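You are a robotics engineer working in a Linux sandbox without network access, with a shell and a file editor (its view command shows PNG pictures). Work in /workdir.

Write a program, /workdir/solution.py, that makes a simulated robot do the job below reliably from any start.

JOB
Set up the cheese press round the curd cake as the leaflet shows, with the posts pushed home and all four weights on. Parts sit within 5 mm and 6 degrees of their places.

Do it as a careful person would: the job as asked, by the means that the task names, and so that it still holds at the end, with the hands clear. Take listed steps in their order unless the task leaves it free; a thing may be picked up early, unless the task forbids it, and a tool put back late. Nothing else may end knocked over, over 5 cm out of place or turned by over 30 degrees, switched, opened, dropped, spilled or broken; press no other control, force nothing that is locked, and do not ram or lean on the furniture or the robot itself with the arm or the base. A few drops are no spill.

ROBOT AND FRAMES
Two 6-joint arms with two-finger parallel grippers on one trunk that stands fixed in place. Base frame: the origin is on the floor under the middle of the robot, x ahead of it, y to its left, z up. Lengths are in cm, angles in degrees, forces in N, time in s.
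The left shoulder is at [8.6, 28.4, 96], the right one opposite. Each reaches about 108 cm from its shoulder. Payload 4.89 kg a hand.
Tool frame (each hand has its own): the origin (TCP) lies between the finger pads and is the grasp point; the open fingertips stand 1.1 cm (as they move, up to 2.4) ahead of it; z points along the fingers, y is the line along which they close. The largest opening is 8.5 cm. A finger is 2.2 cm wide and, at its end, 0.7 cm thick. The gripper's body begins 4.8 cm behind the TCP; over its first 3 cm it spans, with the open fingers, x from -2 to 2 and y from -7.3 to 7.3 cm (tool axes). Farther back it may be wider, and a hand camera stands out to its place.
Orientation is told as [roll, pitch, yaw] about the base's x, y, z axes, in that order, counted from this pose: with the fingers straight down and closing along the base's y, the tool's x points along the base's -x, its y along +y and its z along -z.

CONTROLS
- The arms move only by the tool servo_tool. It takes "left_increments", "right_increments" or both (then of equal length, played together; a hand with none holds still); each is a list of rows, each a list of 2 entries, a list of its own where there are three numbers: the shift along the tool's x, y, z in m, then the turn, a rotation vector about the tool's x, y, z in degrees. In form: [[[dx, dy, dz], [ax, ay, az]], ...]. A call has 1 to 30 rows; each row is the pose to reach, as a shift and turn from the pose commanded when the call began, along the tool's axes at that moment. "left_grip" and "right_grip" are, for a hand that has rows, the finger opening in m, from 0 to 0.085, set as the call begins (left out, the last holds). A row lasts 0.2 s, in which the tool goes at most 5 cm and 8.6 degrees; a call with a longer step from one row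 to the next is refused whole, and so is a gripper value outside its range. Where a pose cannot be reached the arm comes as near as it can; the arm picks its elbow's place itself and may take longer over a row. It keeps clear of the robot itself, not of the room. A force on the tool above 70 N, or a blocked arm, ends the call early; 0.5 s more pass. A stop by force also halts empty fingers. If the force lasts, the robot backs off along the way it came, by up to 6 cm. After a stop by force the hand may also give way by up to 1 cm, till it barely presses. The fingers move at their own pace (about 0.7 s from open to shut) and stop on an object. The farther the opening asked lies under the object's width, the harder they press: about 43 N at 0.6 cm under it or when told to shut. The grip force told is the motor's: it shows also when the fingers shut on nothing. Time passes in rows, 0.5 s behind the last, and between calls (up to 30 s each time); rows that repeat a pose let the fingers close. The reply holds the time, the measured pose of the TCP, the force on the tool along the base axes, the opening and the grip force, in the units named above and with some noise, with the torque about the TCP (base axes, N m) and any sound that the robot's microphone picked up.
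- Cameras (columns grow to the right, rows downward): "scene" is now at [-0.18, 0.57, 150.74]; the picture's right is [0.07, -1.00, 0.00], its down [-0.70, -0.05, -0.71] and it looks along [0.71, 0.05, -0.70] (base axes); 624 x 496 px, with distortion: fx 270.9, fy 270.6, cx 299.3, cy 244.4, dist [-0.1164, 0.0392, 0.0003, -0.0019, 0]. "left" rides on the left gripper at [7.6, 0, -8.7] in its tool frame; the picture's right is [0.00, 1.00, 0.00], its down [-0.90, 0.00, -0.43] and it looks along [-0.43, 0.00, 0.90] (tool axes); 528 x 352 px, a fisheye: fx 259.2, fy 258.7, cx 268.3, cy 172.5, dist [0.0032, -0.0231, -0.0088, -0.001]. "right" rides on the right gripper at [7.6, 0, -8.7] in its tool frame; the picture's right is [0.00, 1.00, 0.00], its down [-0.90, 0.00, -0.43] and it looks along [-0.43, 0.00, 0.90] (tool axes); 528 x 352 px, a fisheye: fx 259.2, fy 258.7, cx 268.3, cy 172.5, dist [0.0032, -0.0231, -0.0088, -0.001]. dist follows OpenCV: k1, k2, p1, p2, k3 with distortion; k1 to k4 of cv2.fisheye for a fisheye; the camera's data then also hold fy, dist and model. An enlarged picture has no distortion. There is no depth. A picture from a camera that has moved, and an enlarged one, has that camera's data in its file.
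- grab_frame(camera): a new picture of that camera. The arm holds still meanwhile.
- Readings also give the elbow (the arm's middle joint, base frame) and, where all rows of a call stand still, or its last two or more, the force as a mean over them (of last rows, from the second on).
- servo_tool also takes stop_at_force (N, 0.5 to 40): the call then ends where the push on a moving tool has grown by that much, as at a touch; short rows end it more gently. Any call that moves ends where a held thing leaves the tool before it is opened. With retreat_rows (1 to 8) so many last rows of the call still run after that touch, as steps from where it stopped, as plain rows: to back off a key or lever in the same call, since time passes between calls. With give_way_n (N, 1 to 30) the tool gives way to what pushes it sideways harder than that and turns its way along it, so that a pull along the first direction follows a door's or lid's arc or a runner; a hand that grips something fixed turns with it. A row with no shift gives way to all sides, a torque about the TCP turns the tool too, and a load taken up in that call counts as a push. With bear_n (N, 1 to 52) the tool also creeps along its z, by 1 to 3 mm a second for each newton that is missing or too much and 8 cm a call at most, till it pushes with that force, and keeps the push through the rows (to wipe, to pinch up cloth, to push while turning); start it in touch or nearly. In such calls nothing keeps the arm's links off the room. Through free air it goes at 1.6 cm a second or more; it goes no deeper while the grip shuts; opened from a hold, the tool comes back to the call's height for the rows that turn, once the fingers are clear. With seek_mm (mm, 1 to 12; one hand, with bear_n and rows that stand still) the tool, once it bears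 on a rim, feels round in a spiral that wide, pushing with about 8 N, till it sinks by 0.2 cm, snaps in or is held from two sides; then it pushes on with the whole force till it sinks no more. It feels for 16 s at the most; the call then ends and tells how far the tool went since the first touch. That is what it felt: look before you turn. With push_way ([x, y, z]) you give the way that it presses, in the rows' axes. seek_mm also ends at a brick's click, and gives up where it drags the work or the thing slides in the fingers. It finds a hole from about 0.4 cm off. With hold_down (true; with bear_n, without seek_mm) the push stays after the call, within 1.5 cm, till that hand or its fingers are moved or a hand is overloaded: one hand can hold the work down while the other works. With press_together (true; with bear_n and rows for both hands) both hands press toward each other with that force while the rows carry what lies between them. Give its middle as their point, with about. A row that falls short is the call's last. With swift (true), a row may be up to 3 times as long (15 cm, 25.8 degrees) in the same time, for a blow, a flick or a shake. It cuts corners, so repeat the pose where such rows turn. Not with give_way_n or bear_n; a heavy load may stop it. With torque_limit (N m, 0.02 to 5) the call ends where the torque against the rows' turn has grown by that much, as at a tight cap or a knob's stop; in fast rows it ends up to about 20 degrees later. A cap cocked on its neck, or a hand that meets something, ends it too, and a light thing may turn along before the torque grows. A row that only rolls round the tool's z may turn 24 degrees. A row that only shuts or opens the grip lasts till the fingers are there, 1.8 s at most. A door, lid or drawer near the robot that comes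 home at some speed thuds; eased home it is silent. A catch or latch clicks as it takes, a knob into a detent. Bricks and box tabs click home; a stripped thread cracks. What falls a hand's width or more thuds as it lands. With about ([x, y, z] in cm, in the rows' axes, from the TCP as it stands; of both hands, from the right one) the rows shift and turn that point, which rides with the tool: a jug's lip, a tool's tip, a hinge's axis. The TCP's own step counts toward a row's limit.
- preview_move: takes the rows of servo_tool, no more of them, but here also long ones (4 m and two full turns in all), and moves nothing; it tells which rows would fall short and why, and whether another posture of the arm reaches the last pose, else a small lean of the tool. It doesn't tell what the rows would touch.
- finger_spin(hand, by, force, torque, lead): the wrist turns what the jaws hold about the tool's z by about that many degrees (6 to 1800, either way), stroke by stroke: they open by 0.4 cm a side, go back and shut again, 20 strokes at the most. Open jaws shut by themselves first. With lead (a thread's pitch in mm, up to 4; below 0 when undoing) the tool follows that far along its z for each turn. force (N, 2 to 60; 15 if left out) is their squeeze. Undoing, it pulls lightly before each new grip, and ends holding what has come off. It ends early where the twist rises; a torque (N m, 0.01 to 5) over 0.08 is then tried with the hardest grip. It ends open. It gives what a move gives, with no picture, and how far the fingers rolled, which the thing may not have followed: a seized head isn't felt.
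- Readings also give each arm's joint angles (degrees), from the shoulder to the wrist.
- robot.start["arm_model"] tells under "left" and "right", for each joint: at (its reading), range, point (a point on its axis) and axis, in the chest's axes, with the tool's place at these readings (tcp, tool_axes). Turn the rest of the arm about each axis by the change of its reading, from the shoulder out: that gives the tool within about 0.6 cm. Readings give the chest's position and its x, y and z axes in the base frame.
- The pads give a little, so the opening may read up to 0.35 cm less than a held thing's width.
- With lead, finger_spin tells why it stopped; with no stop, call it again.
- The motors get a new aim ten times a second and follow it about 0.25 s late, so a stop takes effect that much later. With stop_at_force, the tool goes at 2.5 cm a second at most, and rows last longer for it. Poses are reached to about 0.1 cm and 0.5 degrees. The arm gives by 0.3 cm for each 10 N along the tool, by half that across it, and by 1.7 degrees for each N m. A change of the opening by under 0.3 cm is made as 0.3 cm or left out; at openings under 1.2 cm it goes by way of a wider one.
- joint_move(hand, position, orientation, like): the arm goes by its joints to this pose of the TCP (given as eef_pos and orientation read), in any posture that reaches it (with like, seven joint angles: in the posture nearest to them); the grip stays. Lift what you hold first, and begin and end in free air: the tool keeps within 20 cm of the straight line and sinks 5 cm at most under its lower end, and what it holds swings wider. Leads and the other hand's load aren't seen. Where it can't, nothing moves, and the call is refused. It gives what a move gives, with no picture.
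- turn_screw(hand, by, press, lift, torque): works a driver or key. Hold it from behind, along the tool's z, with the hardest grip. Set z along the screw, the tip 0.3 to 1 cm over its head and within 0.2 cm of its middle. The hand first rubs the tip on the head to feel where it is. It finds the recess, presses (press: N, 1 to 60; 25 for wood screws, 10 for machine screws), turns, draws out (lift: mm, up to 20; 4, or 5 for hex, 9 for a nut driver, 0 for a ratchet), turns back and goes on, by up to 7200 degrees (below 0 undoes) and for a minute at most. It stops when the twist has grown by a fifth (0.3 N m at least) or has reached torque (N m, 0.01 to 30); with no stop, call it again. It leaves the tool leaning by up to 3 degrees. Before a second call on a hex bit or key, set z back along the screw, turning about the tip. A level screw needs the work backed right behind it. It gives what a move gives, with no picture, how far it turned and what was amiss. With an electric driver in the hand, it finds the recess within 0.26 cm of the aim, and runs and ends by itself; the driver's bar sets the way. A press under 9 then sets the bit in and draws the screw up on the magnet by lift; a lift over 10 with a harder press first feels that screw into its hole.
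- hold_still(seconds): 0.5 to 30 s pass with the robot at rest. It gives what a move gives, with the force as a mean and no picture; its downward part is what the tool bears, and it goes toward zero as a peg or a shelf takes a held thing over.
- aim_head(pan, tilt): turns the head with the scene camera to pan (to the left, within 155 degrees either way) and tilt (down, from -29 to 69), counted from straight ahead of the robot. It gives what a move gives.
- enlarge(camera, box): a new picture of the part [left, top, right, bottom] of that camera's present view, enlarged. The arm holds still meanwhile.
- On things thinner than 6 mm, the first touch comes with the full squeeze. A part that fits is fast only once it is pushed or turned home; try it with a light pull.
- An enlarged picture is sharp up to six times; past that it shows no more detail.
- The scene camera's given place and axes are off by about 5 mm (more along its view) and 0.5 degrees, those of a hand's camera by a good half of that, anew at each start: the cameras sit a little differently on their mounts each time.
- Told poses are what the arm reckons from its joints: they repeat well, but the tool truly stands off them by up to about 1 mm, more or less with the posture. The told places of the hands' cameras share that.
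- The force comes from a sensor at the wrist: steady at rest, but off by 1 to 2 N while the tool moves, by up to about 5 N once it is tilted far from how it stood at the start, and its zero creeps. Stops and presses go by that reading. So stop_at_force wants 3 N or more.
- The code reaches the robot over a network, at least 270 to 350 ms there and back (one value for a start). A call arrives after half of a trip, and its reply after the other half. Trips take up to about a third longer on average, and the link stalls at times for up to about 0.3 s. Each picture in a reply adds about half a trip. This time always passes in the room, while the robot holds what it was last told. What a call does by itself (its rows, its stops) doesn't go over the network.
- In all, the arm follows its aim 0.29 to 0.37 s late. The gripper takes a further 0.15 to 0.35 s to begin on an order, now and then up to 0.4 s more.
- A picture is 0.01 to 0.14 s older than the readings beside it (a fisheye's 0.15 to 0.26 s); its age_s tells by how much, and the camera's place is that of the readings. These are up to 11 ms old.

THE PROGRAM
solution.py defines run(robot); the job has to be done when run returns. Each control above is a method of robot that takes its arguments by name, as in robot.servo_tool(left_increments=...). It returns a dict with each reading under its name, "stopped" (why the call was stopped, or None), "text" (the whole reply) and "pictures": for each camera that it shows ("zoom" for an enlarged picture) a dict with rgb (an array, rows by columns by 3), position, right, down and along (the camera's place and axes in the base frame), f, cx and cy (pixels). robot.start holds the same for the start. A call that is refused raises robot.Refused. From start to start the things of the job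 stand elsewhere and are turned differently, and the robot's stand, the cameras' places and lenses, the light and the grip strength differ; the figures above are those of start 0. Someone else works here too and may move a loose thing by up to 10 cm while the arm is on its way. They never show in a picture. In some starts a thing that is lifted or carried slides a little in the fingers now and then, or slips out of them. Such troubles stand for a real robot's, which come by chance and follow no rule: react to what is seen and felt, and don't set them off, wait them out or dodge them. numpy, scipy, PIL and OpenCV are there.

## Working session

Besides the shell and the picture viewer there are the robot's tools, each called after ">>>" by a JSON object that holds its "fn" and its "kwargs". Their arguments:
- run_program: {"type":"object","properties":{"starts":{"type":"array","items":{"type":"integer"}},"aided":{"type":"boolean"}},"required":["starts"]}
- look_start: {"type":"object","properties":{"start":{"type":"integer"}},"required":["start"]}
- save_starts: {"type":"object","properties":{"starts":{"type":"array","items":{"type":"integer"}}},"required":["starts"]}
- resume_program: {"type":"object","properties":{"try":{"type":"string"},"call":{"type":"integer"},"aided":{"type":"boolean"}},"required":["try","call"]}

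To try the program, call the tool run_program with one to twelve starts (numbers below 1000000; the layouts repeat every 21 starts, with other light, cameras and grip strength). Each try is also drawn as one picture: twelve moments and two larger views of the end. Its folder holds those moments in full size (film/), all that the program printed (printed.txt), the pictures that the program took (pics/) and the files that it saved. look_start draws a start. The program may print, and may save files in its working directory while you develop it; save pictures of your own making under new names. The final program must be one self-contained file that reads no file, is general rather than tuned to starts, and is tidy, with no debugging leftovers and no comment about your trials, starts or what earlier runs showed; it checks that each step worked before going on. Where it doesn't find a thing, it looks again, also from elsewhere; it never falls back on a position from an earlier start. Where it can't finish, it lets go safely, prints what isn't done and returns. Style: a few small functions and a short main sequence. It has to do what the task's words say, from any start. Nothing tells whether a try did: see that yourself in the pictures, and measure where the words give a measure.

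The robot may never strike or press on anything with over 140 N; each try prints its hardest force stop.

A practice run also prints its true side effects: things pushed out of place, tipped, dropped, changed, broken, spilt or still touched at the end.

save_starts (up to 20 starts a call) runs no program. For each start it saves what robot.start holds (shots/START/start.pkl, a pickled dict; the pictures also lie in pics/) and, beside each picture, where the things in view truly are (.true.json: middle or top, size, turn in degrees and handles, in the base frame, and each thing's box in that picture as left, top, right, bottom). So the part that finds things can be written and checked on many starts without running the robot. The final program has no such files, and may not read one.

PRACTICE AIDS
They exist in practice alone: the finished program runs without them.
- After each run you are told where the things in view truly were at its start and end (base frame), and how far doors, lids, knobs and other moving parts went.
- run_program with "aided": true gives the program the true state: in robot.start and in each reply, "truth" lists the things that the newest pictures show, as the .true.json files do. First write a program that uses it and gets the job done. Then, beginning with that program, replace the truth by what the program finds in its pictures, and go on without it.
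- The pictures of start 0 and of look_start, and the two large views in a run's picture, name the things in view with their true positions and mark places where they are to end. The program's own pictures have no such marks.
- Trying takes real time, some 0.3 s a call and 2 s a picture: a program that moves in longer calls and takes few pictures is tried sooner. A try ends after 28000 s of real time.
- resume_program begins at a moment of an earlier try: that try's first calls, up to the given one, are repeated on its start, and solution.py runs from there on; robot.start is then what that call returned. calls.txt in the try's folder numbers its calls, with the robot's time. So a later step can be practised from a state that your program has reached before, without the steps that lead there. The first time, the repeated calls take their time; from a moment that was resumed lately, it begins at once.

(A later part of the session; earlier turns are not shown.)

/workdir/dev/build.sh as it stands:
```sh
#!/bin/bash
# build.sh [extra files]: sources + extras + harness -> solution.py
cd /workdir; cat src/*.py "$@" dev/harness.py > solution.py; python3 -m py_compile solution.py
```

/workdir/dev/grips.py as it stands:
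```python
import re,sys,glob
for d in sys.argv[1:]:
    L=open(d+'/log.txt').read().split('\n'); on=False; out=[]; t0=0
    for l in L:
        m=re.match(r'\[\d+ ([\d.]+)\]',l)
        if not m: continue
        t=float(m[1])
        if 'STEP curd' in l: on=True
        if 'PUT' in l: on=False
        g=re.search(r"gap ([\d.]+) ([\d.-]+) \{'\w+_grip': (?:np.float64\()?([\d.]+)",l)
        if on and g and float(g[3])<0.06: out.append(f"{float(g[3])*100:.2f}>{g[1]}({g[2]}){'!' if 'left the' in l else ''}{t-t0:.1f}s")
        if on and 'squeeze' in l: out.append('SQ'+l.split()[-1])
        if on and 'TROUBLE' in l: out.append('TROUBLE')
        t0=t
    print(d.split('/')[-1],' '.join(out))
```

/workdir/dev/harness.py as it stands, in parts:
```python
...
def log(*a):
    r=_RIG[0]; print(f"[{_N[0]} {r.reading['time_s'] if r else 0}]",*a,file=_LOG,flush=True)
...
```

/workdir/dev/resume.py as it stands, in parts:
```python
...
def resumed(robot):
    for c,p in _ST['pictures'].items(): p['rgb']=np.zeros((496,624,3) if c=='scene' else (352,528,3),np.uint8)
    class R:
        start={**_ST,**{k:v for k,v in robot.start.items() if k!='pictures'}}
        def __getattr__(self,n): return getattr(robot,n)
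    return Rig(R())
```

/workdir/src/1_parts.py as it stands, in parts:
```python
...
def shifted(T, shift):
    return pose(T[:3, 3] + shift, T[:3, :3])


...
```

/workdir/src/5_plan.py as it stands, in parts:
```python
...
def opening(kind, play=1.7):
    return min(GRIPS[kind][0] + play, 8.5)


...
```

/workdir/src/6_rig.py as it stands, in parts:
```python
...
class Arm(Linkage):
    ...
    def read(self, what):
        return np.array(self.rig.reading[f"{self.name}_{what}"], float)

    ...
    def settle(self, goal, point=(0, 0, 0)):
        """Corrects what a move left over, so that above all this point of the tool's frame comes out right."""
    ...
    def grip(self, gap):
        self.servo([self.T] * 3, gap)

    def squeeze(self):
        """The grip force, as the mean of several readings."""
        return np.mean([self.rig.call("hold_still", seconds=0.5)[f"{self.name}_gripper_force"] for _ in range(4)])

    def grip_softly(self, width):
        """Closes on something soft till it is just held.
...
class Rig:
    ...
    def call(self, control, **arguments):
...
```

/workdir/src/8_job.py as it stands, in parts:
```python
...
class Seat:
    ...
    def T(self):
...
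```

>>> {"fn": "resume_program", "kwargs": {"try": "028_start11", "call": 86}}

```text
start 11: the program ran to its end; ended at 589 s after 213 calls; force stops 0; side effects: none; picture: runs/031_start11/film.png
truly, at the start (base frame, cm): press base middle [81.0, -5.0, 76.0], turned -90.0 degrees; whey pan middle [66.0, 2.7, 75.0], turned -12.0 degrees; curd cake middle [94.4, 11.7, 76.5], turned -52.0 degrees; cheese mould middle [68.6, 28.7, 77.7], turned -59.0 degrees; follower middle [96.4, -9.7, 75.8], turned 139.0 degrees; pusher block middle [70.0, -41.8, 76.5], turned -65.0 degrees; top board middle [94.4, -29.1, 80.1], turned 90.0 degrees; large weight middle [73.4, -25.5, 75.4], turned 115.0 degrees; large weight middle [80.3, -39.7, 75.4], turned 162.0 degrees; small weight middle [96.8, -46.0, 75.0], turned 144.0 degrees; small weight middle [82.5, -29.2, 75.0], turned -3.0 degrees; press post middle [82.4, 38.3, 84.4], turned -71.0 degrees; press post middle [88.0, 40.3, 84.4], turned -71.0 degrees; press post middle [84.3, 32.6, 84.4], turned -71.0 degrees; press post middle [90.0, 34.6, 84.4], turned -71.0 degrees
truly, at the end (base frame, cm): press base middle [81.0, -5.0, 76.0], turned -90.0 degrees; whey pan middle [81.1, -5.0, 78.2], turned -25.0 degrees; curd cake middle [95.1, 11.7, 76.5], turned -60.0 degrees; cheese mould middle [68.6, 28.7, 77.7], turned -59.0 degrees; follower middle [96.4, -9.7, 75.8], turned 139.0 degrees; pusher block middle [70.0, -41.8, 76.5], turned -65.0 degrees; top board middle [94.4, -29.1, 80.1], turned 90.0 degrees; large weight middle [73.4, -25.5, 75.4], turned 115.0 degrees; large weight middle [80.3, -39.7, 75.4], turned 162.0 degrees; small weight middle [96.8, -46.0, 75.0], turned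 144.0 degrees; small weight middle [82.5, -29.2, 75.0], turned -3.0 degrees; press post middle [82.4, 38.3, 84.4], turned -71.0 degrees; press post middle [88.0, 40.3, 84.4], turned -71.0 degrees; press post middle [84.3, 32.6, 84.4], turned -71.0 degrees; press post middle [90.0, 34.6, 84.4], turned -71.0 degrees; curd saucer middle [86.0, 17.0, 74.3], turned -90.0 degrees
0.225 .26.07!.12!.11!0.11!.20=5.08:1.6 .33.23.240.08!.32=4.76:2.1 .30.26.23=4.96:1.4 .28.28.15!.26=4.91:1.2 .32.28.24.20=4.84:1.8 .28.32.24.00!.15=4.89:1.2 .32.28.28.19=4.89:1.2
0.245 .28.23.200.13!.17.20=4.8:2.1 .30.26.23=4.96:1.4 .28.28.24.24=4.8:2.1 .32.24.28.20=4.8:2.1 .32.28.28.20=4.84:1.4 .32.28.28.24=4.84:1.3 .32.28.28.24=4.84:1.1
0.265 .28.28.21=4.91:1.6 .30.26.23=4.96:1.5 .28.28.24.20=4.8:2.1 .33.23.24.20=4.8:1.9 .32.28.24.20=4.8:1.8 .32.28.28.19=4.89:1.2 .32.28.28.24=4.84:1.2
```

```bash
cd /workdir && cat > dev/e7.py <<'E'
def run(robot):
    rig=resumed(robot); arm=min(rig.arms,key=lambda a:a.T[2,3]); h=arm.name; T0=arm.T
    def curd(): return np.array([t['centre'] for t in rig.call('grab_frame',camera=h)['truth'] if t['name']=='curd cake'][0])
    def ask(g,n=3):
        r=rig.call('servo_tool',**{h+'_increments':[[[0,0,0],[0,0,0]]]*n,h+'_grip':g/100})
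        return f"{r[h+'_finger_gap']}{'!' if r['stopped'] else ''}"
    res={}; c0=curd()
    for k in range(8):
        ask(6.6); arm.settle(shifted(T0,(curd()-c0)*[1,1,0]))
        for d in (.255,.27,.285):
            ask(6.6); ask(5.7+.04*k); out=[]
            for _ in range(6):
                if arm.gap<5.0: break
                b=arm.gap; s=ask(b-d)
                if '!' in s or b-arm.gap<.15: out.append(f"[{b}>{s}]")
            res.setdefault(d,[]).append(''.join(out)+f'{arm.gap}:{arm.squeeze():.1f}')
    for d,v in res.items(): print(d,*v)
    ask(7)
E
dev/build.sh dev/resume.py dev/e7.py
```

```text
(no output)
```

>>> {"fn": "resume_program", "kwargs": {"try": "016_start19", "call": 80, "aided": true}}

```text
start 19: the program ran to its end; ended at 696 s after 271 calls; force stops 0; side effects: none; picture: runs/032_start19/film.png
truly, at the start (base frame, cm): press base middle [93.4, -5.0, 76.0], turned 9.0 degrees; whey pan middle [73.0, 4.8, 75.0], turned -99.0 degrees; curd cake middle [102.3, 33.4, 76.5], turned 77.0 degrees; cheese mould middle [68.7, 20.7, 77.7], turned -11.0 degrees; follower middle [76.9, -15.2, 75.8], turned -20.0 degrees; pusher block middle [76.1, -6.1, 76.5], turned -144.0 degrees; top board middle [86.2, -33.2, 80.1], turned -8.0 degrees; large weight middle [67.8, -26.7, 75.4], turned -141.0 degrees; large weight middle [88.6, -53.1, 75.4], turned -159.0 degrees; small weight middle [70.9, -38.7, 75.0], turned -53.0 degrees; small weight middle [66.4, -50.2, 75.0], turned 106.0 degrees; press post middle [78.9, 36.5, 84.4], turned -89.0 degrees; press post middle [84.9, 36.6, 84.4], turned -89.0 degrees; press post middle [79.0, 30.5, 84.4], turned -89.0 degrees; press post middle [85.0, 30.6, 84.4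], turned -89.0 degrees
truly, at the end (base frame, cm): press base middle [93.4, -5.0, 76.0], turned 9.0 degrees; whey pan middle [93.5, -5.0, 78.2], turned -106.0 degrees; curd cake middle [103.8, 31.6, 76.5], turned 69.0 degrees; cheese mould middle [68.7, 20.7, 77.7], turned -11.0 degrees; follower middle [76.9, -15.2, 75.8], turned -20.0 degrees; pusher block middle [76.1, -6.1, 76.5], turned -144.0 degrees; top board middle [86.2, -33.2, 80.1], turned -8.0 degrees; large weight middle [67.8, -26.7, 75.4], turned -141.0 degrees; large weight middle [88.6, -53.1, 75.4], turned -159.0 degrees; small weight middle [70.9, -38.7, 75.0], turned -53.0 degrees; small weight middle [66.4, -50.2, 75.0], turned 106.0 degrees; press post middle [78.9, 36.5, 84.4], turned -89.0 degrees; press post middle [84.9, 36.6, 84.4], turned -89.0 degrees; press post middle [79.0, 30.5, 84.4], turned -89.0 degrees; press post middle [85.0, 30.6, 84.4], turned -89.0 degrees; whey can middle [120.0, 43.0, 87.7], turned -90.0 degrees
0.255 [5.48>5.4!][5.4>5.37!][5.22>5.92!]5.74:0.1 [5.22>5.14!][5.14>5.22!][5.22>5.11]4.88:1.9 4.96:1.4 [5.25>5.07!][5.07>5.59!]5.11:0.4 4.88:1.5 [5.07>5.0!]4.81:1.9 4.85:1.8 [5.14>4.96!]4.96:1.3
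0.27 [5.11>5.11!][5.11>4.92!]4.92:2.5 4.85:2.4 [5.22>5.07!][5.07>4.96!]4.96:2.1 [5.25>5.03!][5.03>5.14!]4.74:1.4 [5.29>5.07!]4.81:1.9 [5.0>5.03!][5.03>4.88!]4.88:2.8 [5.33>5.11!][5.11>5.0!]4.81:1.6 [5.07>4.96!]4.96:2.9
0.285 [5.07>4.92!]4.92:5.4 [5.11>4.96!]4.96:2.9 [5.25>5.03!][5.03>4.96!]4.96:3.1 4.92:1.4 4.96:1.4 [5.33>5.11!][5.11>4.96!]4.96:1.1 4.74:2.5 [5.11>4.92!]4.92:1.4
```

>>> {"fn": "resume_program", "kwargs": {"try": "027_start0", "call": 91, "aided": true}}

```text
start 0: the program ran to its end; ended at 654 s after 258 calls; force stops 0; side effects: none; picture: runs/033_start0/film.png
truly, at the start (base frame, cm): press base middle [85.9, 7.6, 76.0], turned -91.0 degrees; whey pan middle [71.5, 29.2, 75.0], turned 86.0 degrees; curd cake middle [96.9, 38.0, 76.5], turned -106.0 degrees; cheese mould middle [104.2, 57.2, 77.7], turned 101.0 degrees; follower middle [66.3, 10.0, 75.8], turned 15.0 degrees; pusher block middle [72.1, 18.4, 76.5], turned 69.0 degrees; top board middle [91.0, -18.4, 80.1], turned -86.0 degrees; large weight middle [68.7, -14.9, 75.4], turned -170.0 degrees; large weight middle [80.0, -33.8, 75.4], turned 74.0 degrees; small weight middle [74.0, -0.1, 75.0], turned -96.0 degrees; small weight middle [65.4, -2.4, 75.0], turned 80.0 degrees; press post middle [77.6, 50.5, 84.4], turned -125.0 degrees; press post middle [82.5, 47.0, 84.4], turned -125.0 degrees; press post middle [74.1, 45.6, 84.4], turned -125.0 degrees; press post middle [79.0, 42.1, 84.4], turned -125.0 degrees
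truly, at the end (base frame, cm): press base middle [85.9, 7.6, 76.0], turned -91.0 degrees; whey pan middle [85.9, 7.6, 78.2], turned 70.0 degrees; curd cake middle [97.2, 39.4, 76.5], turned -101.0 degrees; cheese mould middle [104.2, 57.2, 77.7], turned 101.0 degrees; follower middle [66.3, 10.0, 75.8], turned 15.0 degrees; pusher block middle [72.1, 18.4, 76.5], turned 69.0 degrees; top board middle [91.0, -18.4, 80.1], turned -86.0 degrees; large weight middle [68.7, -14.9, 75.4], turned -170.0 degrees; large weight middle [80.0, -33.8, 75.4], turned 74.0 degrees; small weight middle [74.0, -0.1, 75.0], turned -96.0 degrees; small weight middle [65.4, -2.4, 75.0], turned 80.0 degrees; press post middle [77.6, 50.5, 84.4], turned -125.0 degrees; press post middle [82.5, 47.0, 84.4], turned -125.0 degrees; press post middle [74.1, 45.6, 84.4], turned -125.0 degrees; press post middle [79.0, 42.1, 84.4], turned -125.0 degrees; curd saucer middle [86.0, 27.0, 74.3], turned -90.0 degrees
0.255 4.88:3.0 [5.44>5.2!]4.96:2.0 4.92:2.6 [5.28>5.16!]4.96:1.3 4.96:1.1 4.8:2.1 4.68:2.7 [5.16>4.96!]4.96:1.0
0.27 [5.48>5.36!][5.36>5.12!]4.8:3.1 4.8:3.2 [5.24>5.16!]4.92:1.5 4.88:1.7 4.92:1.5 4.76:2.5 4.76:2.3 4.72:2.0
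0.285 4.76:3.5 4.8:3.1 4.8:2.4 4.92:1.5 4.96:1.3 4.72:2.5 4.76:2.5 4.8:1.9
```

```bash
cd /workdir && ls runs/019_start10 runs/016_start0; python3 dev/grips.py runs/016_* runs/015_*; grep -n "curd" bak/src_016/*.py | cut -c1-200; grep -n -A14 "def grip_soft" bak/src_016/*.py | cut -c1-170
```

```text
runs/016_start0:
calls.txt
film
film.png
log.txt
pics
printed.txt
solution.py
views.pkl

runs/019_start10:
calls.txt
film
film.png
log.txt
pics
printed.txt
solution.py
views.pkl
016_start0 5.90>5.92(0.0)2.0s 5.57>5.64(0.1)1.7s 5.24>5.24(0.9)1.5s 4.91>4.96(1.4)!2.0s 4.58>4.52(3.0)2.0s TROUBLE 5.90>5.92(0.1)1.9s 5.57>5.6(0.0)1.6s 5.24>5.28(0.0)1.5s 4.91>4.92(0.6)1.6s 4.58>4.68(1.3)!2.1s 4.25>4.2(4.6)1.9s 3.48>3.52(0.1)2.4s 1.08>1.8(42.7)3.4s TROUBLE 3.48>3.52(0.1)2.4s 1.08>1.76(42.7)3.4s 2.78>2.72(0.0)1.9s 5.68>5.72(0.0)2.0s 3.28>3.84(26.2)2.8s 4.98>5.04(0.0)1.7s 3.10>3.12(0.0)2.3s 0.70>1.4(42.8)2.6s 2.40>2.44(0.0)2.0s 0.00>0.0(30.6)4.2s 3.10>3.12(0.0)2.3s 0.70>1.4(26.0)2.2s 2.40>2.36(0.0)1.9s 0.00>0.0(34.5)4.2s 3.10>3.12(0.1)2.3s 0.70>1.36(26.8)2.8s 2.40>2.36(0.0)2.1s 0.00>0.0(35.1)4.3s 3.10>3.16(0.0)2.1s 0.70>1.36(42.5)3.4s 2.40>2.44(0.2)1.8s 0.00>0.0(34.3)4.2s 2.90>2.92(0.1)2.4s 0.50>1.28(32.4)2.9s 2.20>2.24(0.1)1.9s 4.88>5.44(34.4)2.6s 4.88>5.52(42.2)2.8s 3.88>4.44(37.6)2.2s 5.58>5.6(0.0)2.0s 3.88>4.48(41.6)3.2s 5.58>5.6(0.1)2.0s
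016_start10 5.90>5.92(0.2)2.7s 5.57>5.64(0.3)1.6s 5.24>5.27(1.1)1.6s 4.91>5.0(1.0)!2.2s 4.58>4.62(1.7)!1.9s 4.25>4.25(4.9)1.9s 3.48>3.43(0.0)2.3s 1.08>1.8(29.4)2.8s 2.78>2.75(0.1)1.9s 5.68>5.68(0.0)2.1s 3.28>3.71(17.1)2.7s 4.98>5.03(0.0)1.9s 3.10>3.09(0.0)2.3s 0.70>1.39(29.8)3.3s 2.40>2.35(0.0)1.9s 0.00>0.0(24.3)3.9s 3.10>3.13(0.0)2.4s 0.70>1.39(19.2)2.7s 2.40>2.35(0.0)1.9s 0.00>0.0(24.4)3.9s 3.10>3.16(0.0)2.3s 0.70>1.36(30.1)3.2s 2.40>2.35(0.0)2.0s 0.00>0.0(24.1)4.1s 3.10>3.09(0.1)2.1s 0.70>1.39(29.4)3.2s 2.40>2.35(0.1)1.9s 0.00>0.0(24.1)4.4s 2.90>2.96(0.1)2.6s 0.50>1.29(21.2)2.2s TROUBLE 2.90>2.89(0.1)2.3s 0.50>1.29(20.1)2.7s 2.20>2.24(0.0)2.0s 4.88>5.58(29.4)3.3s 4.88>5.58(29.2)2.1s 3.88>4.45(23.8)2.5s 5.58>5.61(0.0)2.8s 3.88>4.56(29.2)3.1s 5.58>5.61(0.0)1.9s
016_start14 5.90>5.91(0.1)2.6s 5.57>5.63(0.1)1.6s 5.24>5.29(0.6)1.6s 4.91>4.97(2.6)1.8s 4.58>4.67(5.2)2.0s 3.48>3.45(0.0)2.2s 1.08>1.79(24.2)3.5s 2.78>2.76(0.1)1.8s 5.68>5.73(0.1)2.0s 3.28>4.0(31.1)2.9s 4.98>4.99(0.1)2.4s 3.10>3.13(0.0)2.3s 0.70>1.36(24.4)3.3s 2.40>2.37(0.1)2.0s 0.00>0.0(32.4)4.2s 3.10>3.13(0.1)2.4s 0.70>1.4(23.7)3.4s 2.40>2.37(0.1)2.0s 0.00>0.0(32.5)4.1s 3.10>3.13(0.1)2.4s 0.70>1.36(21.9)3.4s 2.40>2.44(0.0)2.0s 0.00>0.0(32.5)4.0s 3.10>3.13(0.1)2.4s 0.70>1.4(23.9)3.3s 2.40>2.37(0.0)2.0s 0.00>0.0(31.9)4.0s 2.90>2.88(0.0)2.4s 0.50>1.29(26.8)2.9s 2.20>2.23(0.0)2.0s 4.88>5.47(23.8)3.6s 4.88>5.59(31.4)2.8s 3.88>4.6(31.3)3.3s 5.58>5.57(0.0)2.0s 3.88>4.44(23.9)3.2s 5.58>5.59(0.0)2.0s
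016_start15 5.90>5.89(0.0)1.9s 5.57>5.6(0.1)1.5s 5.24>5.24(1.0)1.6s 4.91>5.0(2.0)1.9s 4.58>4.64(5.3)1.8s 3.48>3.47(0.1)2.3s 1.08>1.8(25.6)3.2s 2.78>2.75(0.1)2.0s 5.68>5.72(0.1)2.1s 3.28>3.73(16.4)3.2s 4.98>5.04(0.0)1.9s 3.10>3.17(0.1)2.3s 0.70>1.4(25.2)3.4s 2.40>2.36(0.0)1.9s 0.00>0.0(34.7)4.2s 3.10>3.08(0.0)2.9s 0.70>1.4(25.2)2.8s 2.40>2.36(0.0)2.0s 0.00>0.0(34.3)4.4s 3.10>3.11(0.1)2.2s 0.70>1.4(25.6)2.8s 2.40>2.36(0.0)2.0s 0.00>0.0(34.6)4.2s 3.10>3.08(0.1)2.4s 0.70>1.37(25.4)3.4s 2.40>2.36(0.0)1.9s 0.00>0.0(34.4)4.3s 2.90>2.88(0.0)2.3s 0.50>1.28(27.3)2.7s 2.20>2.2(0.0)2.0s 4.88>5.47(25.7)3.4s 4.88>5.56(33.7)3.2s 3.88>4.52(25.5)3.2s 5.58>5.6(0.0)2.0s 3.88>4.55(33.8)2.2s 5.58>5.6(0.1)1.9s
016_start17 5.90>5.91(0.1)2.9s 5.57>5.64(0.0)1.6s 5.24>5.29(1.0)1.5s 4.91>4.91(2.0)2.0s 4.58>4.67(4.2)1.7s 3.48>3.48(0.1)2.4s 1.08>1.76(21.6)3.2s 2.78>2.75(0.1)2.0s 5.68>5.67(0.0)2.0s 3.28>3.83(17.8)2.8s TROUBLE 5.68>5.72(0.1)2.1s TROUBLE 5.68>5.72(0.1)2.1s TROUBLE 5.68>5.72(0.1)2.1s TROUBLE 5.68>5.72(0.0)2.0s TROUBLE 5.68>5.72(0.1)2.1s TROUBLE
016_start19 5.90>5.92(0.0)2.0s 5.57>5.62(0.3)1.7s 5.24>5.4(2.7)!2.4s TROUBLE 5.90>5.92(0.0)2.0s 5.57>5.62(0.1)1.7s 5.24>5.29(0.4)!2.1s 4.91>5.33(0.3)!2.1s 4.58>4.74(3.0)!2.5s 3.48>3.51(0.0)2.3s 1.08>1.81(14.3)3.0s 2.78>2.81(0.1)2.0s 5.68>5.74(0.0)2.0s 3.28>4.0(20.9)3.4s 4.98>5.0(0.1)2.1s 3.10>3.11(0.0)2.6s 0.70>1.37(13.8)2.3s 2.40>2.37(0.1)2.0s 0.00>0.0(17.9)4.4s 3.10>3.07(0.0)2.9s 0.70>1.41(21.8)3.6s TROUBLE 2.40>2.37(0.1)2.1s 3.10>3.15(0.0)2.4s 0.70>1.41(12.7)2.8s 2.40>2.41(0.0)2.0s 0.00>0.0(17.8)4.7s 3.10>3.07(0.0)2.3s 0.70>1.41(22.1)3.6s 2.40>2.37(0.1)1.8s 0.00>0.0(18.1)4.4s 3.10>3.11(0.0)2.4s 0.70>1.41(13.2)3.0s 2.40>2.41(0.1)2.1s 0.00>0.0(17.4)4.5s 2.90>2.89(0.0)2.4s 0.50>1.29(14.1)2.1s 2.20>2.26(0.1)2.0s 4.88>5.51(21.9)3.8s 4.88>5.51(21.7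)3.6s 3.88>4.51(21.5)3.0s 5.58>5.59(0.1)2.0s 3.88>4.48(21.7)3.6s 5.58>5.55(0.0)2.1s
016_start4 5.90>5.93(0.0)2.6s 5.57>5.66(0.1)1.6s 5.24>5.23(1.3)1.5s 4.91>4.76(3.1)2.0s 3.48>3.47(0.0)2.5s 1.08>1.76(38.4)3.6s 2.78>2.77(0.0)2.0s 5.68>5.73(0.0)2.2s 3.28>3.86(33.9)3.1s 4.98>4.95(0.0)2.0s 3.10>3.08(0.0)2.4s 0.70>1.4(38.3)2.8s 2.40>2.46(0.0)1.7s 0.00>0.0(27.4)4.0s 3.10>3.08(0.1)2.2s 0.70>1.36(38.5)3.6s 2.40>2.46(0.1)2.0s 0.00>0.0(31.5)4.4s 3.10>3.12(0.1)2.4s 0.70>1.4(24.9)2.8s 2.40>2.38(0.0)2.0s TROUBLE 3.10>3.08(0.0)2.4s 0.70>1.4(39.0)3.4s 2.40>2.46(0.0)2.0s 0.00>0.0(27.7)4.0s TROUBLE TROUBLE TROUBLE TROUBLE TROUBLE TROUBLE
016_start7 5.90>5.92(0.1)2.6s 5.57>5.63(0.1)1.6s 5.24>5.28(1.9)1.6s 4.91>4.99(2.0)!2.5s 4.58>4.73(3.2)2.2s 3.48>3.52(0.0)2.4s 1.08>1.8(19.7)2.2s 2.78>2.75(0.1)2.0s 5.68>5.72(0.0)2.0s 3.28>4.0(19.8)3.5s 4.98>4.99(0.0)2.0s 3.10>3.08(0.0)2.4s 0.70>1.41(19.6)2.0s TROUBLE 2.40>2.35(0.0)2.0s 3.10>3.12(0.0)2.2s 0.70>1.41(20.7)2.2s 2.40>2.35(0.1)1.8s 0.00>0.0(27.4)3.9s 3.10>3.17(0.0)2.2s 0.70>1.36(20.2)2.9s 2.40>2.35(0.1)2.0s 0.00>0.0(27.2)4.0s 3.10>3.12(0.0)2.1s 0.70>1.41(19.9)2.2s 2.40>2.35(0.1)2.0s 0.00>0.0(27.6)4.1s 3.10>3.08(0.1)2.4s 0.70>1.41(19.4)3.4s 2.40>2.35(0.2)2.0s 0.00>0.0(27.6)4.3s 2.90>2.93(0.0)2.2s 0.50>1.28(25.5)2.6s 2.20>2.24(0.1)2.0s 4.88>5.52(21.0)2.6s 4.88>5.48(19.8)3.5s 3.88>4.55(20.1)3.5s 5.58>5.63(0.0)2.0s 3.88>4.51(20.4)2.8s 5.58>5.61(0.1)2.0s
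015_start2 5.90>5.88(0.0)1.9s 5.57>5.6(0.0)1.5s 5.24>5.15(2.3)2.1s 4.91>4.93(2.7)1.8s 3.48>3.53(0.1)2.2s 1.08>1.79(43.0)2.6s 2.78>2.77(0.1)1.9s 5.68>5.71(0.1)2.1s 3.28>4.0(41.5)2.5s 4.98>4.96(0.2)1.9s 3.10>3.11(0.0)2.3s 0.70>1.4(30.7)2.7s 2.40>2.35(0.0)1.8s 0.00>0.0(34.5)3.7s 3.10>3.11(0.0)2.5s 0.70>1.37(30.9)2.6s 2.40>2.35(0.1)1.9s 0.00>0.0(34.7)3.8s 3.10>3.11(0.1)2.3s 0.70>1.4(30.6)3.2s 2.40>2.44(0.1)1.8s 0.00>0.0(34.3)3.6s 3.10>3.11(0.1)2.3s 0.70>1.4(30.2)3.2s 2.40>2.35(0.0)1.9s 0.00>0.0(34.5)3.7s 2.90>2.88(0.1)2.3s 0.50>1.29(28.4)1.9s 2.20>2.24(0.0)1.9s TROUBLE 4.88>5.43(33.7)2.1s 4.88>5.57(42.1)3.2s 3.88>4.51(41.4)3.1s 5.58>5.57(0.0)1.9s 3.88>4.45(34.2)2.7s 5.58>5.6(0.1)1.9s
015_start3 5.90>5.92(0.0)1.9s 5.57>5.63(0.1)1.6s 5.24>5.28(1.3)1.6s 4.91>4.76(3.7)1.8s 3.48>3.45(0.0)2.2s 1.08>1.77(41.1)3.5s 2.78>2.75(0.2)2.0s 5.68>5.71(0.0)2.1s 3.28>3.97(39.3)2.6s 4.98>4.99(0.0)2.0s 3.10>3.13(0.0)2.4s 0.70>1.36(41.3)2.8s 2.40>2.44(0.1)2.0s 0.00>0.0(33.5)3.8s 3.10>3.07(0.1)2.4s 0.70>1.39(40.9)3.2s 2.40>2.44(0.0)1.8s 0.00>0.0(29.0)4.0s 3.10>3.07(0.1)2.5s 0.70>1.36(27.4)2.8s 2.40>2.35(0.0)2.0s 0.00>0.0(32.5)4.0s 3.10>3.07(0.2)2.2s 0.70>1.39(41.1)3.3s 2.40>2.44(0.0)2.0s 0.00>0.0(32.5)3.9s 2.90>2.87(0.1)2.4s 0.50>1.28(27.0)2.1s 2.20>2.23(0.1)2.8s 4.88>5.39(33.0)2.9s 4.88>5.48(40.0)3.2s 3.88>4.55(41.1)3.3s 5.58>5.57(0.1)2.0s 3.88>4.52(39.7)3.3s TROUBLE 3.88>4.61(40.1)3.4s TROUBLE 3.88>4.61(40.5)2.8s 5.58>5.63(0.1)2.0s
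015_start5 5.90>5.93(0.0)1.9s 5.57>5.64(0.1)1.6s 5.24>5.28(1.2)1.6s 4.91>4.97(2.6)2.1s 4.58>4.68(4.6)2.0s 3.48>3.53(0.0)2.2s 1.08>1.8(23.0)2.5s 2.78>2.76(0.0)1.9s 5.68>5.71(0.1)2.2s 3.28>4.01(22.1)2.8s 4.98>4.99(0.1)1.9s 3.10>3.17(0.1)2.3s 0.70>1.37(22.2)3.2s 2.40>2.35(0.1)2.0s 0.00>0.0(30.8)4.1s 3.10>3.12(0.1)2.4s 0.70>1.39(22.3)3.2s 2.40>2.35(0.0)2.4s 0.00>0.0(30.8)3.8s 3.10>3.12(0.1)2.3s 0.70>1.37(22.8)3.3s 2.40>2.35(0.0)1.9s 0.00>0.0(30.5)4.0s 3.10>3.12(0.1)2.1s 0.70>1.39(24.0)2.7s 2.40>2.35(0.0)2.0s 0.00>0.0(30.6)3.8s 2.90>2.88(0.0)2.4s 0.50>1.27(24.6)2.1s 2.20>2.23(0.0)2.0s 2.90>2.93(0.1)2.4s 0.50>1.27(30.8)2.7s 2.20>2.23(0.1)2.2s TROUBLE 4.88>5.52(22.7)2.8s 4.88>5.52(23.0)2.8s 3.88>4.56(26.1)3.4s 5.58>5.59(0.1)1.9s 3.88>4.61(30.0)3.4s TROUBLE 5.58>5.64(0.0)2.0s 3.88>4.61(30.0)3.2s 5.58>5.57(0.0)2.0s
015_start6 5.90>5.92(0.2)2.0s 5.57>5.64(0.1)1.6s 5.24>5.28(0.7)1.6s 4.91>4.92(1.6)2.0s 4.58>4.68(4.3)2.0s TROUBLE 5.90>5.92(0.1)2.6s 5.57>5.64(0.1)1.7s 5.24>5.28(1.0)1.6s 4.91>4.92(1.9)2.0s 4.58>4.68(4.1)1.8s 3.48>3.48(0.0)2.4s 1.08>1.76(20.2)3.3s 2.78>2.76(0.1)2.0s 5.68>5.68(0.0)2.2s 3.28>3.88(19.5)2.9s 4.98>5.0(0.1)2.0s 3.10>3.12(0.0)2.4s 0.70>1.36(22.0)2.8s 2.40>2.36(0.1)2.0s 0.00>0.0(27.4)4.2s 3.10>3.12(0.0)2.4s 0.70>1.36(22.1)2.6s 2.40>2.36(0.1)2.0s 0.00>0.0(28.1)4.1s 3.10>3.08(0.1)2.4s 0.70>1.4(19.6)3.0s 2.40>2.36(0.1)2.0s 0.00>0.0(27.6)4.0s 3.10>3.08(0.1)2.4s 0.70>1.4(19.8)2.9s 2.40>2.36(0.1)2.0s 0.00>0.0(27.6)4.0s 2.90>2.92(0.0)2.6s 0.50>1.28(27.1)2.2s 2.20>2.24(0.0)2.0s 4.88>5.56(24.1)3.4s 4.88>5.44(20.1)2.7s 3.88>4.6(23.4)2.7s 5.58>5.56(0.2)1.9s 3.88>4.52(20.1)3.4s 5.58>5.6(0.1)2.0s
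bak/src_016/1_parts.py:151:    "curd": Shape("cream", [(0, 0), (2.45, 0), (2.8, 0.45), (2.8, 4.55), (2.45, 5), (0, 5)]),
bak/src_016/3_find.py:102:    shape, loose = SHAPES[kind], 5 * (kind in ("curd", "leaflet"))
bak/src_016/5_plan.py:5:GRIPS = {"pan": (0.3, 0.75, 4.85), "curd": (5.6, 1.7, 0), "mould": (6.72, 4.0, 0), "follower": (1.78, 1.6, 0),
bak/src_016/7_bench.py:4:          "mould", "large weight", "large weight", "follower", "curd", "saucer"]
bak/src_016/7_bench.py:99:        firm = [part for part in self.loose if part.kind not in ("leaflet", "post", "curd", "saucer")]
bak/src_016/7_bench.py:123:        fit({part: ({"curd": 3, "post": 0.5}.get(part.kind, 0), 2, 0.5, 0.03)}, [view], self.parts)
bak/src_016/8_job.py:6:STEPS = [("pan", "base", 3.2, "base", 0.9), ("curd", "pan", 0.7, "pan", 1.3), ("mould", "pan", 0.35, "pan", 5.4),
bak/src_016/8_job.py:7:         ("follower", "curd", 5.0, "mould", 2.2), ("block", "follower", 1.2, "follower", 2.4),
bak/src_016/8_job.py:90:        if part.kind == "curd":
bak/src_016/6_rig.py:86:    def grip_softly(self, width):
bak/src_016/6_rig.py-87-        """Closes on something soft in small steps, till it is just held."""
bak/src_016/6_rig.py-88-        for gap in np.arange(width + 0.3, width - 1.5, -0.33):
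bak/src_016/6_rig.py-89-            self.grip(gap)
bak/src_016/6_rig.py-90-            if self.read("gripper_force") > 2.6:
bak/src_016/6_rig.py-91-                return
bak/src_016/6_rig.py-92-
bak/src_016/6_rig.py-93-    def parked(self, roll):
bak/src_016/6_rig.py-94-        """The home pose, fingers down, with the last joint at this angle."""
bak/src_016/6_rig.py-95-        T = pose(self.home, FINGERS_DOWN)
bak/src_016/6_rig.py-96-        return T @ pose([0, 0, 0], turn("z", roll - self.roll(T)))
bak/src_016/6_rig.py-97-
bak/src_016/6_rig.py-98-    def roll_to(self, roll):
bak/src_016/6_rig.py-99-        self.travel([self.parked(r) for r in np.linspace(self.roll(), roll, int(abs(roll - self.roll()) / 150) + 2)[1:]])
bak/src_016/6_rig.py-100-
```

```bash
cd /workdir && python3 - <<'E'
p='src/6_rig.py'; s=open(p).read()
a=s.index('    def grip_softly'); b=s.index('    def parked')
s=s[:a]+'''    def grip_softly(self, width):
        """Closes on something soft till it is just held.

        Jaws that stall short of the opening asked squeeze hard. So each step asks for a little less than their
        least change of 0.3, which takes them just past that opening.
        """
        self.grip(width + 0.15)
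        for _ in range(10):
            self.grip(self.gap - 0.27)
            if self.squeeze() > 1.9 and self.gap < width - 0.5 or self.gap < width - 0.8:
                return

'''+s[b:]
open(p,'w').write(s)
E
dev/build.sh
cat > dev/sum.sh <<'E'
#!/bin/bash
# sum.sh RUN : troubles and curd squeezes of each start
for d in /workdir/runs/$(printf %03d $1)_start*; do echo "== $(basename $d) $(grep squeeze $d/log.txt | tail -1 | cut -d']' -f2) $(grep END $d/log.txt | cut -c1-30) puts $(grep -c PUT $d/log.txt) press $(grep -c '] press' $d/log.txt)"; grep -E "TROUBLE|least|heights|Error|LYING" $d/log.txt | sed -E 's/np.float64//g; s/did not get to its goal: stopped in row//; s/; the comm.*//' | cut -c1-${2:-150}; done
E
chmod +x dev/sum.sh
```

```text
(no output)
```

>>> {"fn": "run_program", "kwargs": {"starts": [12,13,16,18,40,23]}}

```text
start 12: the program ran to its end; ended at 1407 s after 422 calls; force stops 0; side effects: none; picture: runs/034_start12/film.png
truly, at the start (base frame, cm): press base middle [81.6, -0.5, 76.0], turned -90.0 degrees; whey pan middle [65.6, 19.3, 75.0], turned -2.0 degrees; curd cake middle [64.9, 30.0, 76.5], turned 99.0 degrees; cheese mould middle [74.4, 30.5, 77.7], turned 172.0 degrees; follower middle [66.2, 4.7, 75.8], turned 129.0 degrees; pusher block middle [68.7, -13.2, 76.5], turned 105.0 degrees; top board middle [83.2, -25.2, 80.1], turned -90.0 degrees; large weight middle [66.1, -28.2, 75.4], turned -133.0 degrees; large weight middle [100.7, -41.5, 75.4], turned -69.0 degrees; small weight middle [66.1, -42.7, 75.0], turned 87.0 degrees; small weight middle [74.5, -43.0, 75.0], turned 72.0 degrees; press post middle [85.9, 33.7, 84.4], turned -84.0 degrees; press post middle [91.9, 34.3, 84.4],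 turned -84.0 degrees; press post middle [86.6, 27.7, 84.4], turned -84.0 degrees; press post middle [92.5, 28.3, 84.4], turned -84.0 degrees
truly, at the end (base frame, cm): press base middle [81.6, -0.5, 76.0], turned -90.0 degrees; whey pan middle [81.6, -0.6, 78.2], turned -17.0 degrees; curd cake middle [64.9, 30.0, 76.5], turned 99.0 degrees; cheese mould middle [74.4, 30.5, 77.7], turned 172.0 degrees; follower middle [66.2, 4.7, 75.8], turned 129.0 degrees; pusher block middle [68.7, -13.2, 76.5], turned 105.0 degrees; top board middle [83.2, -25.2, 80.1], turned -90.0 degrees; large weight middle [66.1, -28.2, 75.4], turned -133.0 degrees; large weight middle [100.7, -41.5, 75.4], turned -69.0 degrees; small weight middle [66.1, -42.7, 75.0], turned 87.0 degrees; small weight middle [74.5, -43.0, 75.0], turned 72.0 degrees; press post middle [85.9, 33.7, 84.4], turned -84.0 degrees; press post middle [91.9, 34.3, 84.4], turned -84.0 degrees; press post middle [86.6, 27.7, 84.4], turned -84.0 degrees; press post middle [92.5, 28.3, 84.4], turned -84.0 degrees
Trouble with the pan: the pan is not where it was seen.
Trouble with the curd: the curd was not found.
Trouble with the curd: the fingers did not close on the curd.
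Trouble with the curd: the fingers did not close on the curd.
Trouble with the curd: the curd was not found.
Trouble with the curd: the curd was not found.
Trouble with the curd: the fingers did not close on the curd.
Stopped: the curd could not be put in its place.
Not done: curd, mould, follower, block, post, post, post, post, board, large weight, large weight, small weight, small weight.

start 13: the program ran to its end; ended at 1379 s after 596 calls; force stops 0; side effects: none; picture: runs/034_start13/film.png
truly, at the start (base frame, cm): press base middle [81.0, 3.2, 76.0], turned -92.0 degrees; whey pan middle [97.8, -1.2, 75.0], turned 54.0 degrees; curd cake middle [91.6, 27.3, 76.9], turned 6.0 degrees; cheese mould middle [69.3, 36.2, 77.7], turned 83.0 degrees; follower middle [69.4, -12.9, 75.8], turned 9.0 degrees; pusher block middle [71.6, 16.4, 76.5], turned 9.0 degrees; top board middle [90.5, -43.9, 80.1], turned 169.0 degrees; large weight middle [79.9, -12.1, 75.4], turned 114.0 degrees; large weight middle [62.8, -21.9, 75.4], turned 5.0 degrees; small weight middle [68.8, -42.3, 75.0], turned -103.0 degrees; small weight middle [77.6, -30.4, 75.0], turned -96.0 degrees; press post middle [84.7, 44.5, 84.4], turned -117.0 degrees; press post middle [90.0, 41.8, 84.4], turned -117.0 degrees; press post middle [82.0, 39.1, 84.4], turned -117.0 degrees; press post middle [87.3, 36.4, 84.4], turned -117.0 degrees
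truly, at the end (base frame, cm): press base middle [81.0, 3.2, 76.0], turned -92.0 degrees; whey pan middle [81.1, 3.3, 78.2], turned 50.0 degrees; curd cake middle [81.0, 3.3, 80.4], turned -27.0 degrees; cheese mould middle [81.1, 3.3, 81.3], turned 56.0 degrees; follower middle [81.1, 3.4, 84.7], turned 19.0 degrees; pusher block middle [81.0, 3.4, 86.6], turned 2.0 degrees; top board middle [81.0, 3.2, 95.2], turned -93.0 degrees; large weight middle [81.1, 3.2, 94.8], turned 124.0 degrees; large weight middle [81.0, 3.2, 92.0], turned 20.0 degrees; small weight middle [81.0, 3.1, 97.2], turned -63.0 degrees; small weight middle [81.0, 3.2, 99.3], turned -69.0 degrees; press post middle [85.9, -3.6, 84.6], turned -152.0 degrees; press post middle [75.7, -3.2, 84.6], turned -152.0 degrees; press post middle [86.4, 9.6, 84.6], turned -134.0 degrees; press post middle [76.2, 10.0, 84.6], turned -140.0 degrees
The cheese press is set up.

start 16: the program ran to its end; ended at 1438 s after 631 calls; force stops 0; side effects: none; picture: runs/034_start16/film.png
truly, at the start (base frame, cm): press base middle [87.0, -3.4, 76.0], turned 102.0 degrees; whey pan middle [68.8, 12.6, 75.0], turned -105.0 degrees; curd cake middle [80.3, 12.2, 76.9], turned -65.0 degrees; cheese mould middle [72.9, 32.7, 77.7], turned 44.0 degrees; follower middle [66.0, 0.0, 75.8], turned -102.0 degrees; pusher block middle [71.8, -10.1, 76.5], turned -23.0 degrees; top board middle [93.9, -25.5, 80.1], turned 2.0 degrees; large weight middle [74.6, -30.1, 75.4], turned 0.0 degrees; large weight middle [62.5, -32.6, 75.4], turned -39.0 degrees; small weight middle [70.7, -18.3, 75.0], turned 156.0 degrees; small weight middle [94.6, -39.8, 75.0], turned -107.0 degrees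; press post middle [95.8, 35.3, 84.4], turned -104.0 degrees; press post middle [101.6, 33.8, 84.4], turned -104.0 degrees; press post middle [94.4, 29.5, 84.4], turned -104.0 degrees; press post middle [100.2, 28.0, 84.4], turned -104.0 degrees; curd saucer middle [86.0, 17.0, 74.3], turned -90.0 degrees
truly, at the end (base frame, cm): press base middle [87.0, -3.4, 76.0], turned 102.0 degrees; whey pan middle [87.1, -3.4, 78.2], turned -110.0 degrees; curd cake middle [87.1, -3.4, 80.4], turned -77.0 degrees; cheese mould middle [87.1, -3.4, 81.3], turned 20.0 degrees; follower middle [87.2, -3.4, 84.7], turned -120.0 degrees; pusher block middle [87.2, -3.5, 86.6], turned -17.0 degrees; top board middle [87.1, -3.4, 95.2], turned 101.0 degrees; large weight middle [87.1, -3.3, 94.8], turned 17.0 degrees; large weight middle [87.0, -3.3, 92.0], turned -22.0 degrees; small weight middle [87.0, -3.3, 97.2], turned 168.0 degrees; small weight middle [87.1, -3.3, 99.3], turned -85.0 degrees; press post middle [90.7, 4.0, 84.6], turned -126.0 degrees; press post middle [80.7, 2.0, 84.6], turned -125.0 degrees; press post middle [93.4, -8.9, 84.6], turned -132.0 degrees; press post middle [83.4, -10.9, 84.6], turned -126.0 degrees
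The cheese press is set up.

start 18: the program ran to its end; ended at 1674 s after 774 calls; force stops 0; side effects: none; picture: runs/034_start18/film.png
truly, at the start (base frame, cm): press base middle [93.5, -1.2, 76.0], turned -77.0 degrees; whey pan middle [67.6, 22.1, 75.0], turned 98.0 degrees; curd cake middle [75.0, 9.4, 76.5], turned -52.0 degrees; cheese mould middle [79.0, -2.2, 77.7], turned -179.0 degrees; follower middle [69.6, -4.5, 75.8], turned 122.0 degrees; pusher block middle [65.7, -35.4, 76.5], turned 57.0 degrees; top board middle [81.9, -45.8, 80.1], turned -82.0 degrees; large weight middle [87.0, -18.1, 75.4], turned -45.0 degrees; large weight middle [74.8, -25.9, 75.4], turned -114.0 degrees; small weight middle [72.0, -16.5, 75.0], turned -73.0 degrees; small weight middle [64.0, -27.5, 75.0], turned -23.0 degrees; press post middle [88.0, 38.4, 84.4], turned -113.0 degrees; press post middle [93.5, 36.0, 84.4], turned -113.0 degrees; press post middle [85.6, 32.9, 84.4], turned -113.0 degrees; press post middle [91.1, 30.5, 84.4], turned -113.0 degrees
truly, at the end (base frame, cm): press base middle [93.5, -1.2, 76.0], turned -77.0 degrees; whey pan middle [93.6, -1.2, 78.2], turned 70.0 degrees; curd cake middle [93.7, -1.2, 80.4], turned -57.0 degrees; cheese mould middle [93.7, -1.2, 81.3], turned -176.0 degrees; follower middle [93.7, -1.2, 84.7], turned 137.0 degrees; pusher block middle [93.8, -1.2, 86.6], turned 56.0 degrees; top board middle [81.9, -45.8, 80.1], turned -82.0 degrees; large weight middle [87.0, -18.1, 75.4], turned -45.0 degrees; large weight middle [74.8, -25.9, 75.4], turned -114.0 degrees; small weight middle [72.0, -16.5, 75.0], turned -73.0 degrees; small weight middle [64.0, -27.5, 75.0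], turned -23.0 degrees; press post middle [88.0, 38.4, 84.4], turned -113.0 degrees; press post middle [93.5, 36.0, 84.4], turned -113.0 degrees; press post middle [85.6, 32.9, 84.4], turned -113.0 degrees; press post middle [91.1, 30.5, 84.4], turned -113.0 degrees
Trouble with the curd: the curd does not sit in its place.
Trouble with the follower: the follower does not go down into its place.
Trouble with the block: the block does not go down into its place.
Trouble with the block: the block does not go down into its place.
Trouble with the block: the block does not go down into its place.
Trouble with the post: the post is not where it was seen.
Trouble with the post: the post is not where it was seen.
Trouble with the post: the post is not where it was seen.
Trouble with the post: the post is not where it was seen.
Trouble with the post: the post is not where it was seen.
Trouble with the post: the post is not where it was seen.
Stopped: the post could not be put in its place.
Not done: post, post, post, post, board, large weight, large weight, small weight, small weight.

start 40: the program ran to its end; ended at 1433 s after 635 calls; force stops 0; side effects: none; picture: runs/034_start40/film.png
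truly, at the start (base frame, cm): press base middle [93.4, -5.0, 76.0], turned 9.0 degrees; whey pan middle [73.0, 4.8, 75.0], turned -99.0 degrees; curd cake middle [102.3, 33.4, 76.5], turned 77.0 degrees; cheese mould middle [68.7, 20.7, 77.7], turned -11.0 degrees; follower middle [76.9, -15.2, 75.8], turned -20.0 degrees; pusher block middle [76.1, -6.1, 76.5], turned -144.0 degrees; top board middle [86.2, -33.2, 80.1], turned -8.0 degrees; large weight middle [67.8, -26.7, 75.4], turned -141.0 degrees; large weight middle [88.6, -53.1, 75.4], turned -159.0 degrees; small weight middle [70.9, -38.7, 75.0], turned -53.0 degrees; small weight middle [66.4, -50.2, 75.0], turned 106.0 degrees; press post middle [78.9, 36.5, 84.4], turned -89.0 degrees; press post middle [84.9, 36.6, 84.4], turned -89.0 degrees; press post middle [79.0, 30.5, 84.4], turned -89.0 degrees; press post middle [85.0, 30.6, 84.4], turned -89.0 degrees; post rack middle [81.9, 33.6, 76.2], turned -89.0 degrees
truly, at the end (base frame, cm): press base middle [93.4, -5.0, 76.0], turned 9.0 degrees; whey pan middle [93.5, -5.0, 78.2], turned -107.0 degrees; curd cake middle [93.4, -5.0, 80.4], turned 79.0 degrees; cheese mould middle [93.5, -5.0, 81.3], turned -32.0 degrees; follower middle [93.5, -5.0, 84.7], turned -18.0 degrees; pusher block middle [93.6, -4.9, 86.6], turned -147.0 degrees; top board middle [93.5, -5.1, 95.2], turned 9.0 degrees; large weight middle [93.6, -5.1, 92.0], turned -126.0 degrees; large weight middle [93.5, -5.1, 94.8], turned -126.0 degrees; small weight middle [93.6, -5.1, 99.3], turned -28.0 degrees; small weight middle [93.6, -5.1, 97.2], turned 145.0 degrees; press post middle [100.7, -9.1, 84.6], turned -105.0 degrees; press post middle [87.7, -11.0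, 84.6], turned -117.0 degrees; press post middle [99.2, 1.0, 84.6], turned -97.0 degrees; press post middle [86.1, -0.9, 84.6], turned -108.0 degrees
The cheese press is set up.

start 23: the program ran to its end; ended at 1483 s after 633 calls; force stops 0; side effects: none; picture: runs/034_start23/film.png
truly, at the start (base frame, cm): press base middle [87.5, 3.9, 76.0], turned -102.0 degrees; whey pan middle [72.6, 21.6, 75.0], turned -94.0 degrees; curd cake middle [99.9, 24.4, 76.5], turned 12.0 degrees; cheese mould middle [67.8, 39.9, 77.7], turned -132.0 degrees; follower middle [71.1, 2.3, 75.8], turned 156.0 degrees; pusher block middle [75.3, -15.5, 76.5], turned 160.0 degrees; top board middle [91.9, -32.0, 80.1], turned 153.0 degrees; large weight middle [99.2, -13.8, 75.4], turned -161.0 degrees; large weight middle [68.7, -30.7, 75.4], turned 51.0 degrees; small weight middle [66.2, -13.7, 75.0], turned 153.0 degrees; small weight middle [85.5, -48.1, 75.0], turned 93.0 degrees; press post middle [87.8, 42.7, 84.4], turned -69.0 degrees; press post middle [93.4, 44.9, 84.4], turned -69.0 degrees; press post middle [89.9, 37.1, 84.4], turned -69.0 degrees; press post middle [95.5, 39.3, 84.4], turned -69.0 degrees
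truly, at the end (base frame, cm): press base middle [87.5, 3.9, 76.0], turned -102.0 degrees; whey pan middle [87.5, 3.8, 78.2], turned -109.0 degrees; cheese mould middle [87.6, 3.8, 81.3], turned -161.0 degrees; follower middle [87.7, 3.9, 84.7], turned 156.0 degrees; pusher block middle [87.7, 3.9, 86.6], turned 167.0 degrees; top board middle [87.5, 3.8, 95.2], turned -102.0 degrees; large weight middle [87.5, 3.8, 94.8], turned -148.0 degrees; large weight middle [87.5, 3.8, 92.0], turned 75.0 degrees; small weight middle [87.5, 3.9, 97.2], turned 171.0 degrees; small weight middle [87.5, 3.9, 99.3], turned 130.0 degrees; press post middle [93.9, 9.3, 84.6], turned -90.0 degrees; press post middle [83.9, 11.4, 84.6], turned -90.0 degrees; press post middle [91.1, -3.6, 84.6], turned -95.0 degrees; press post middle [81.2, -1.5, 84.6], turned -96.0 degrees
Trouble with the small weight: the small weight is not where it was seen.
The cheese press is set up.
```

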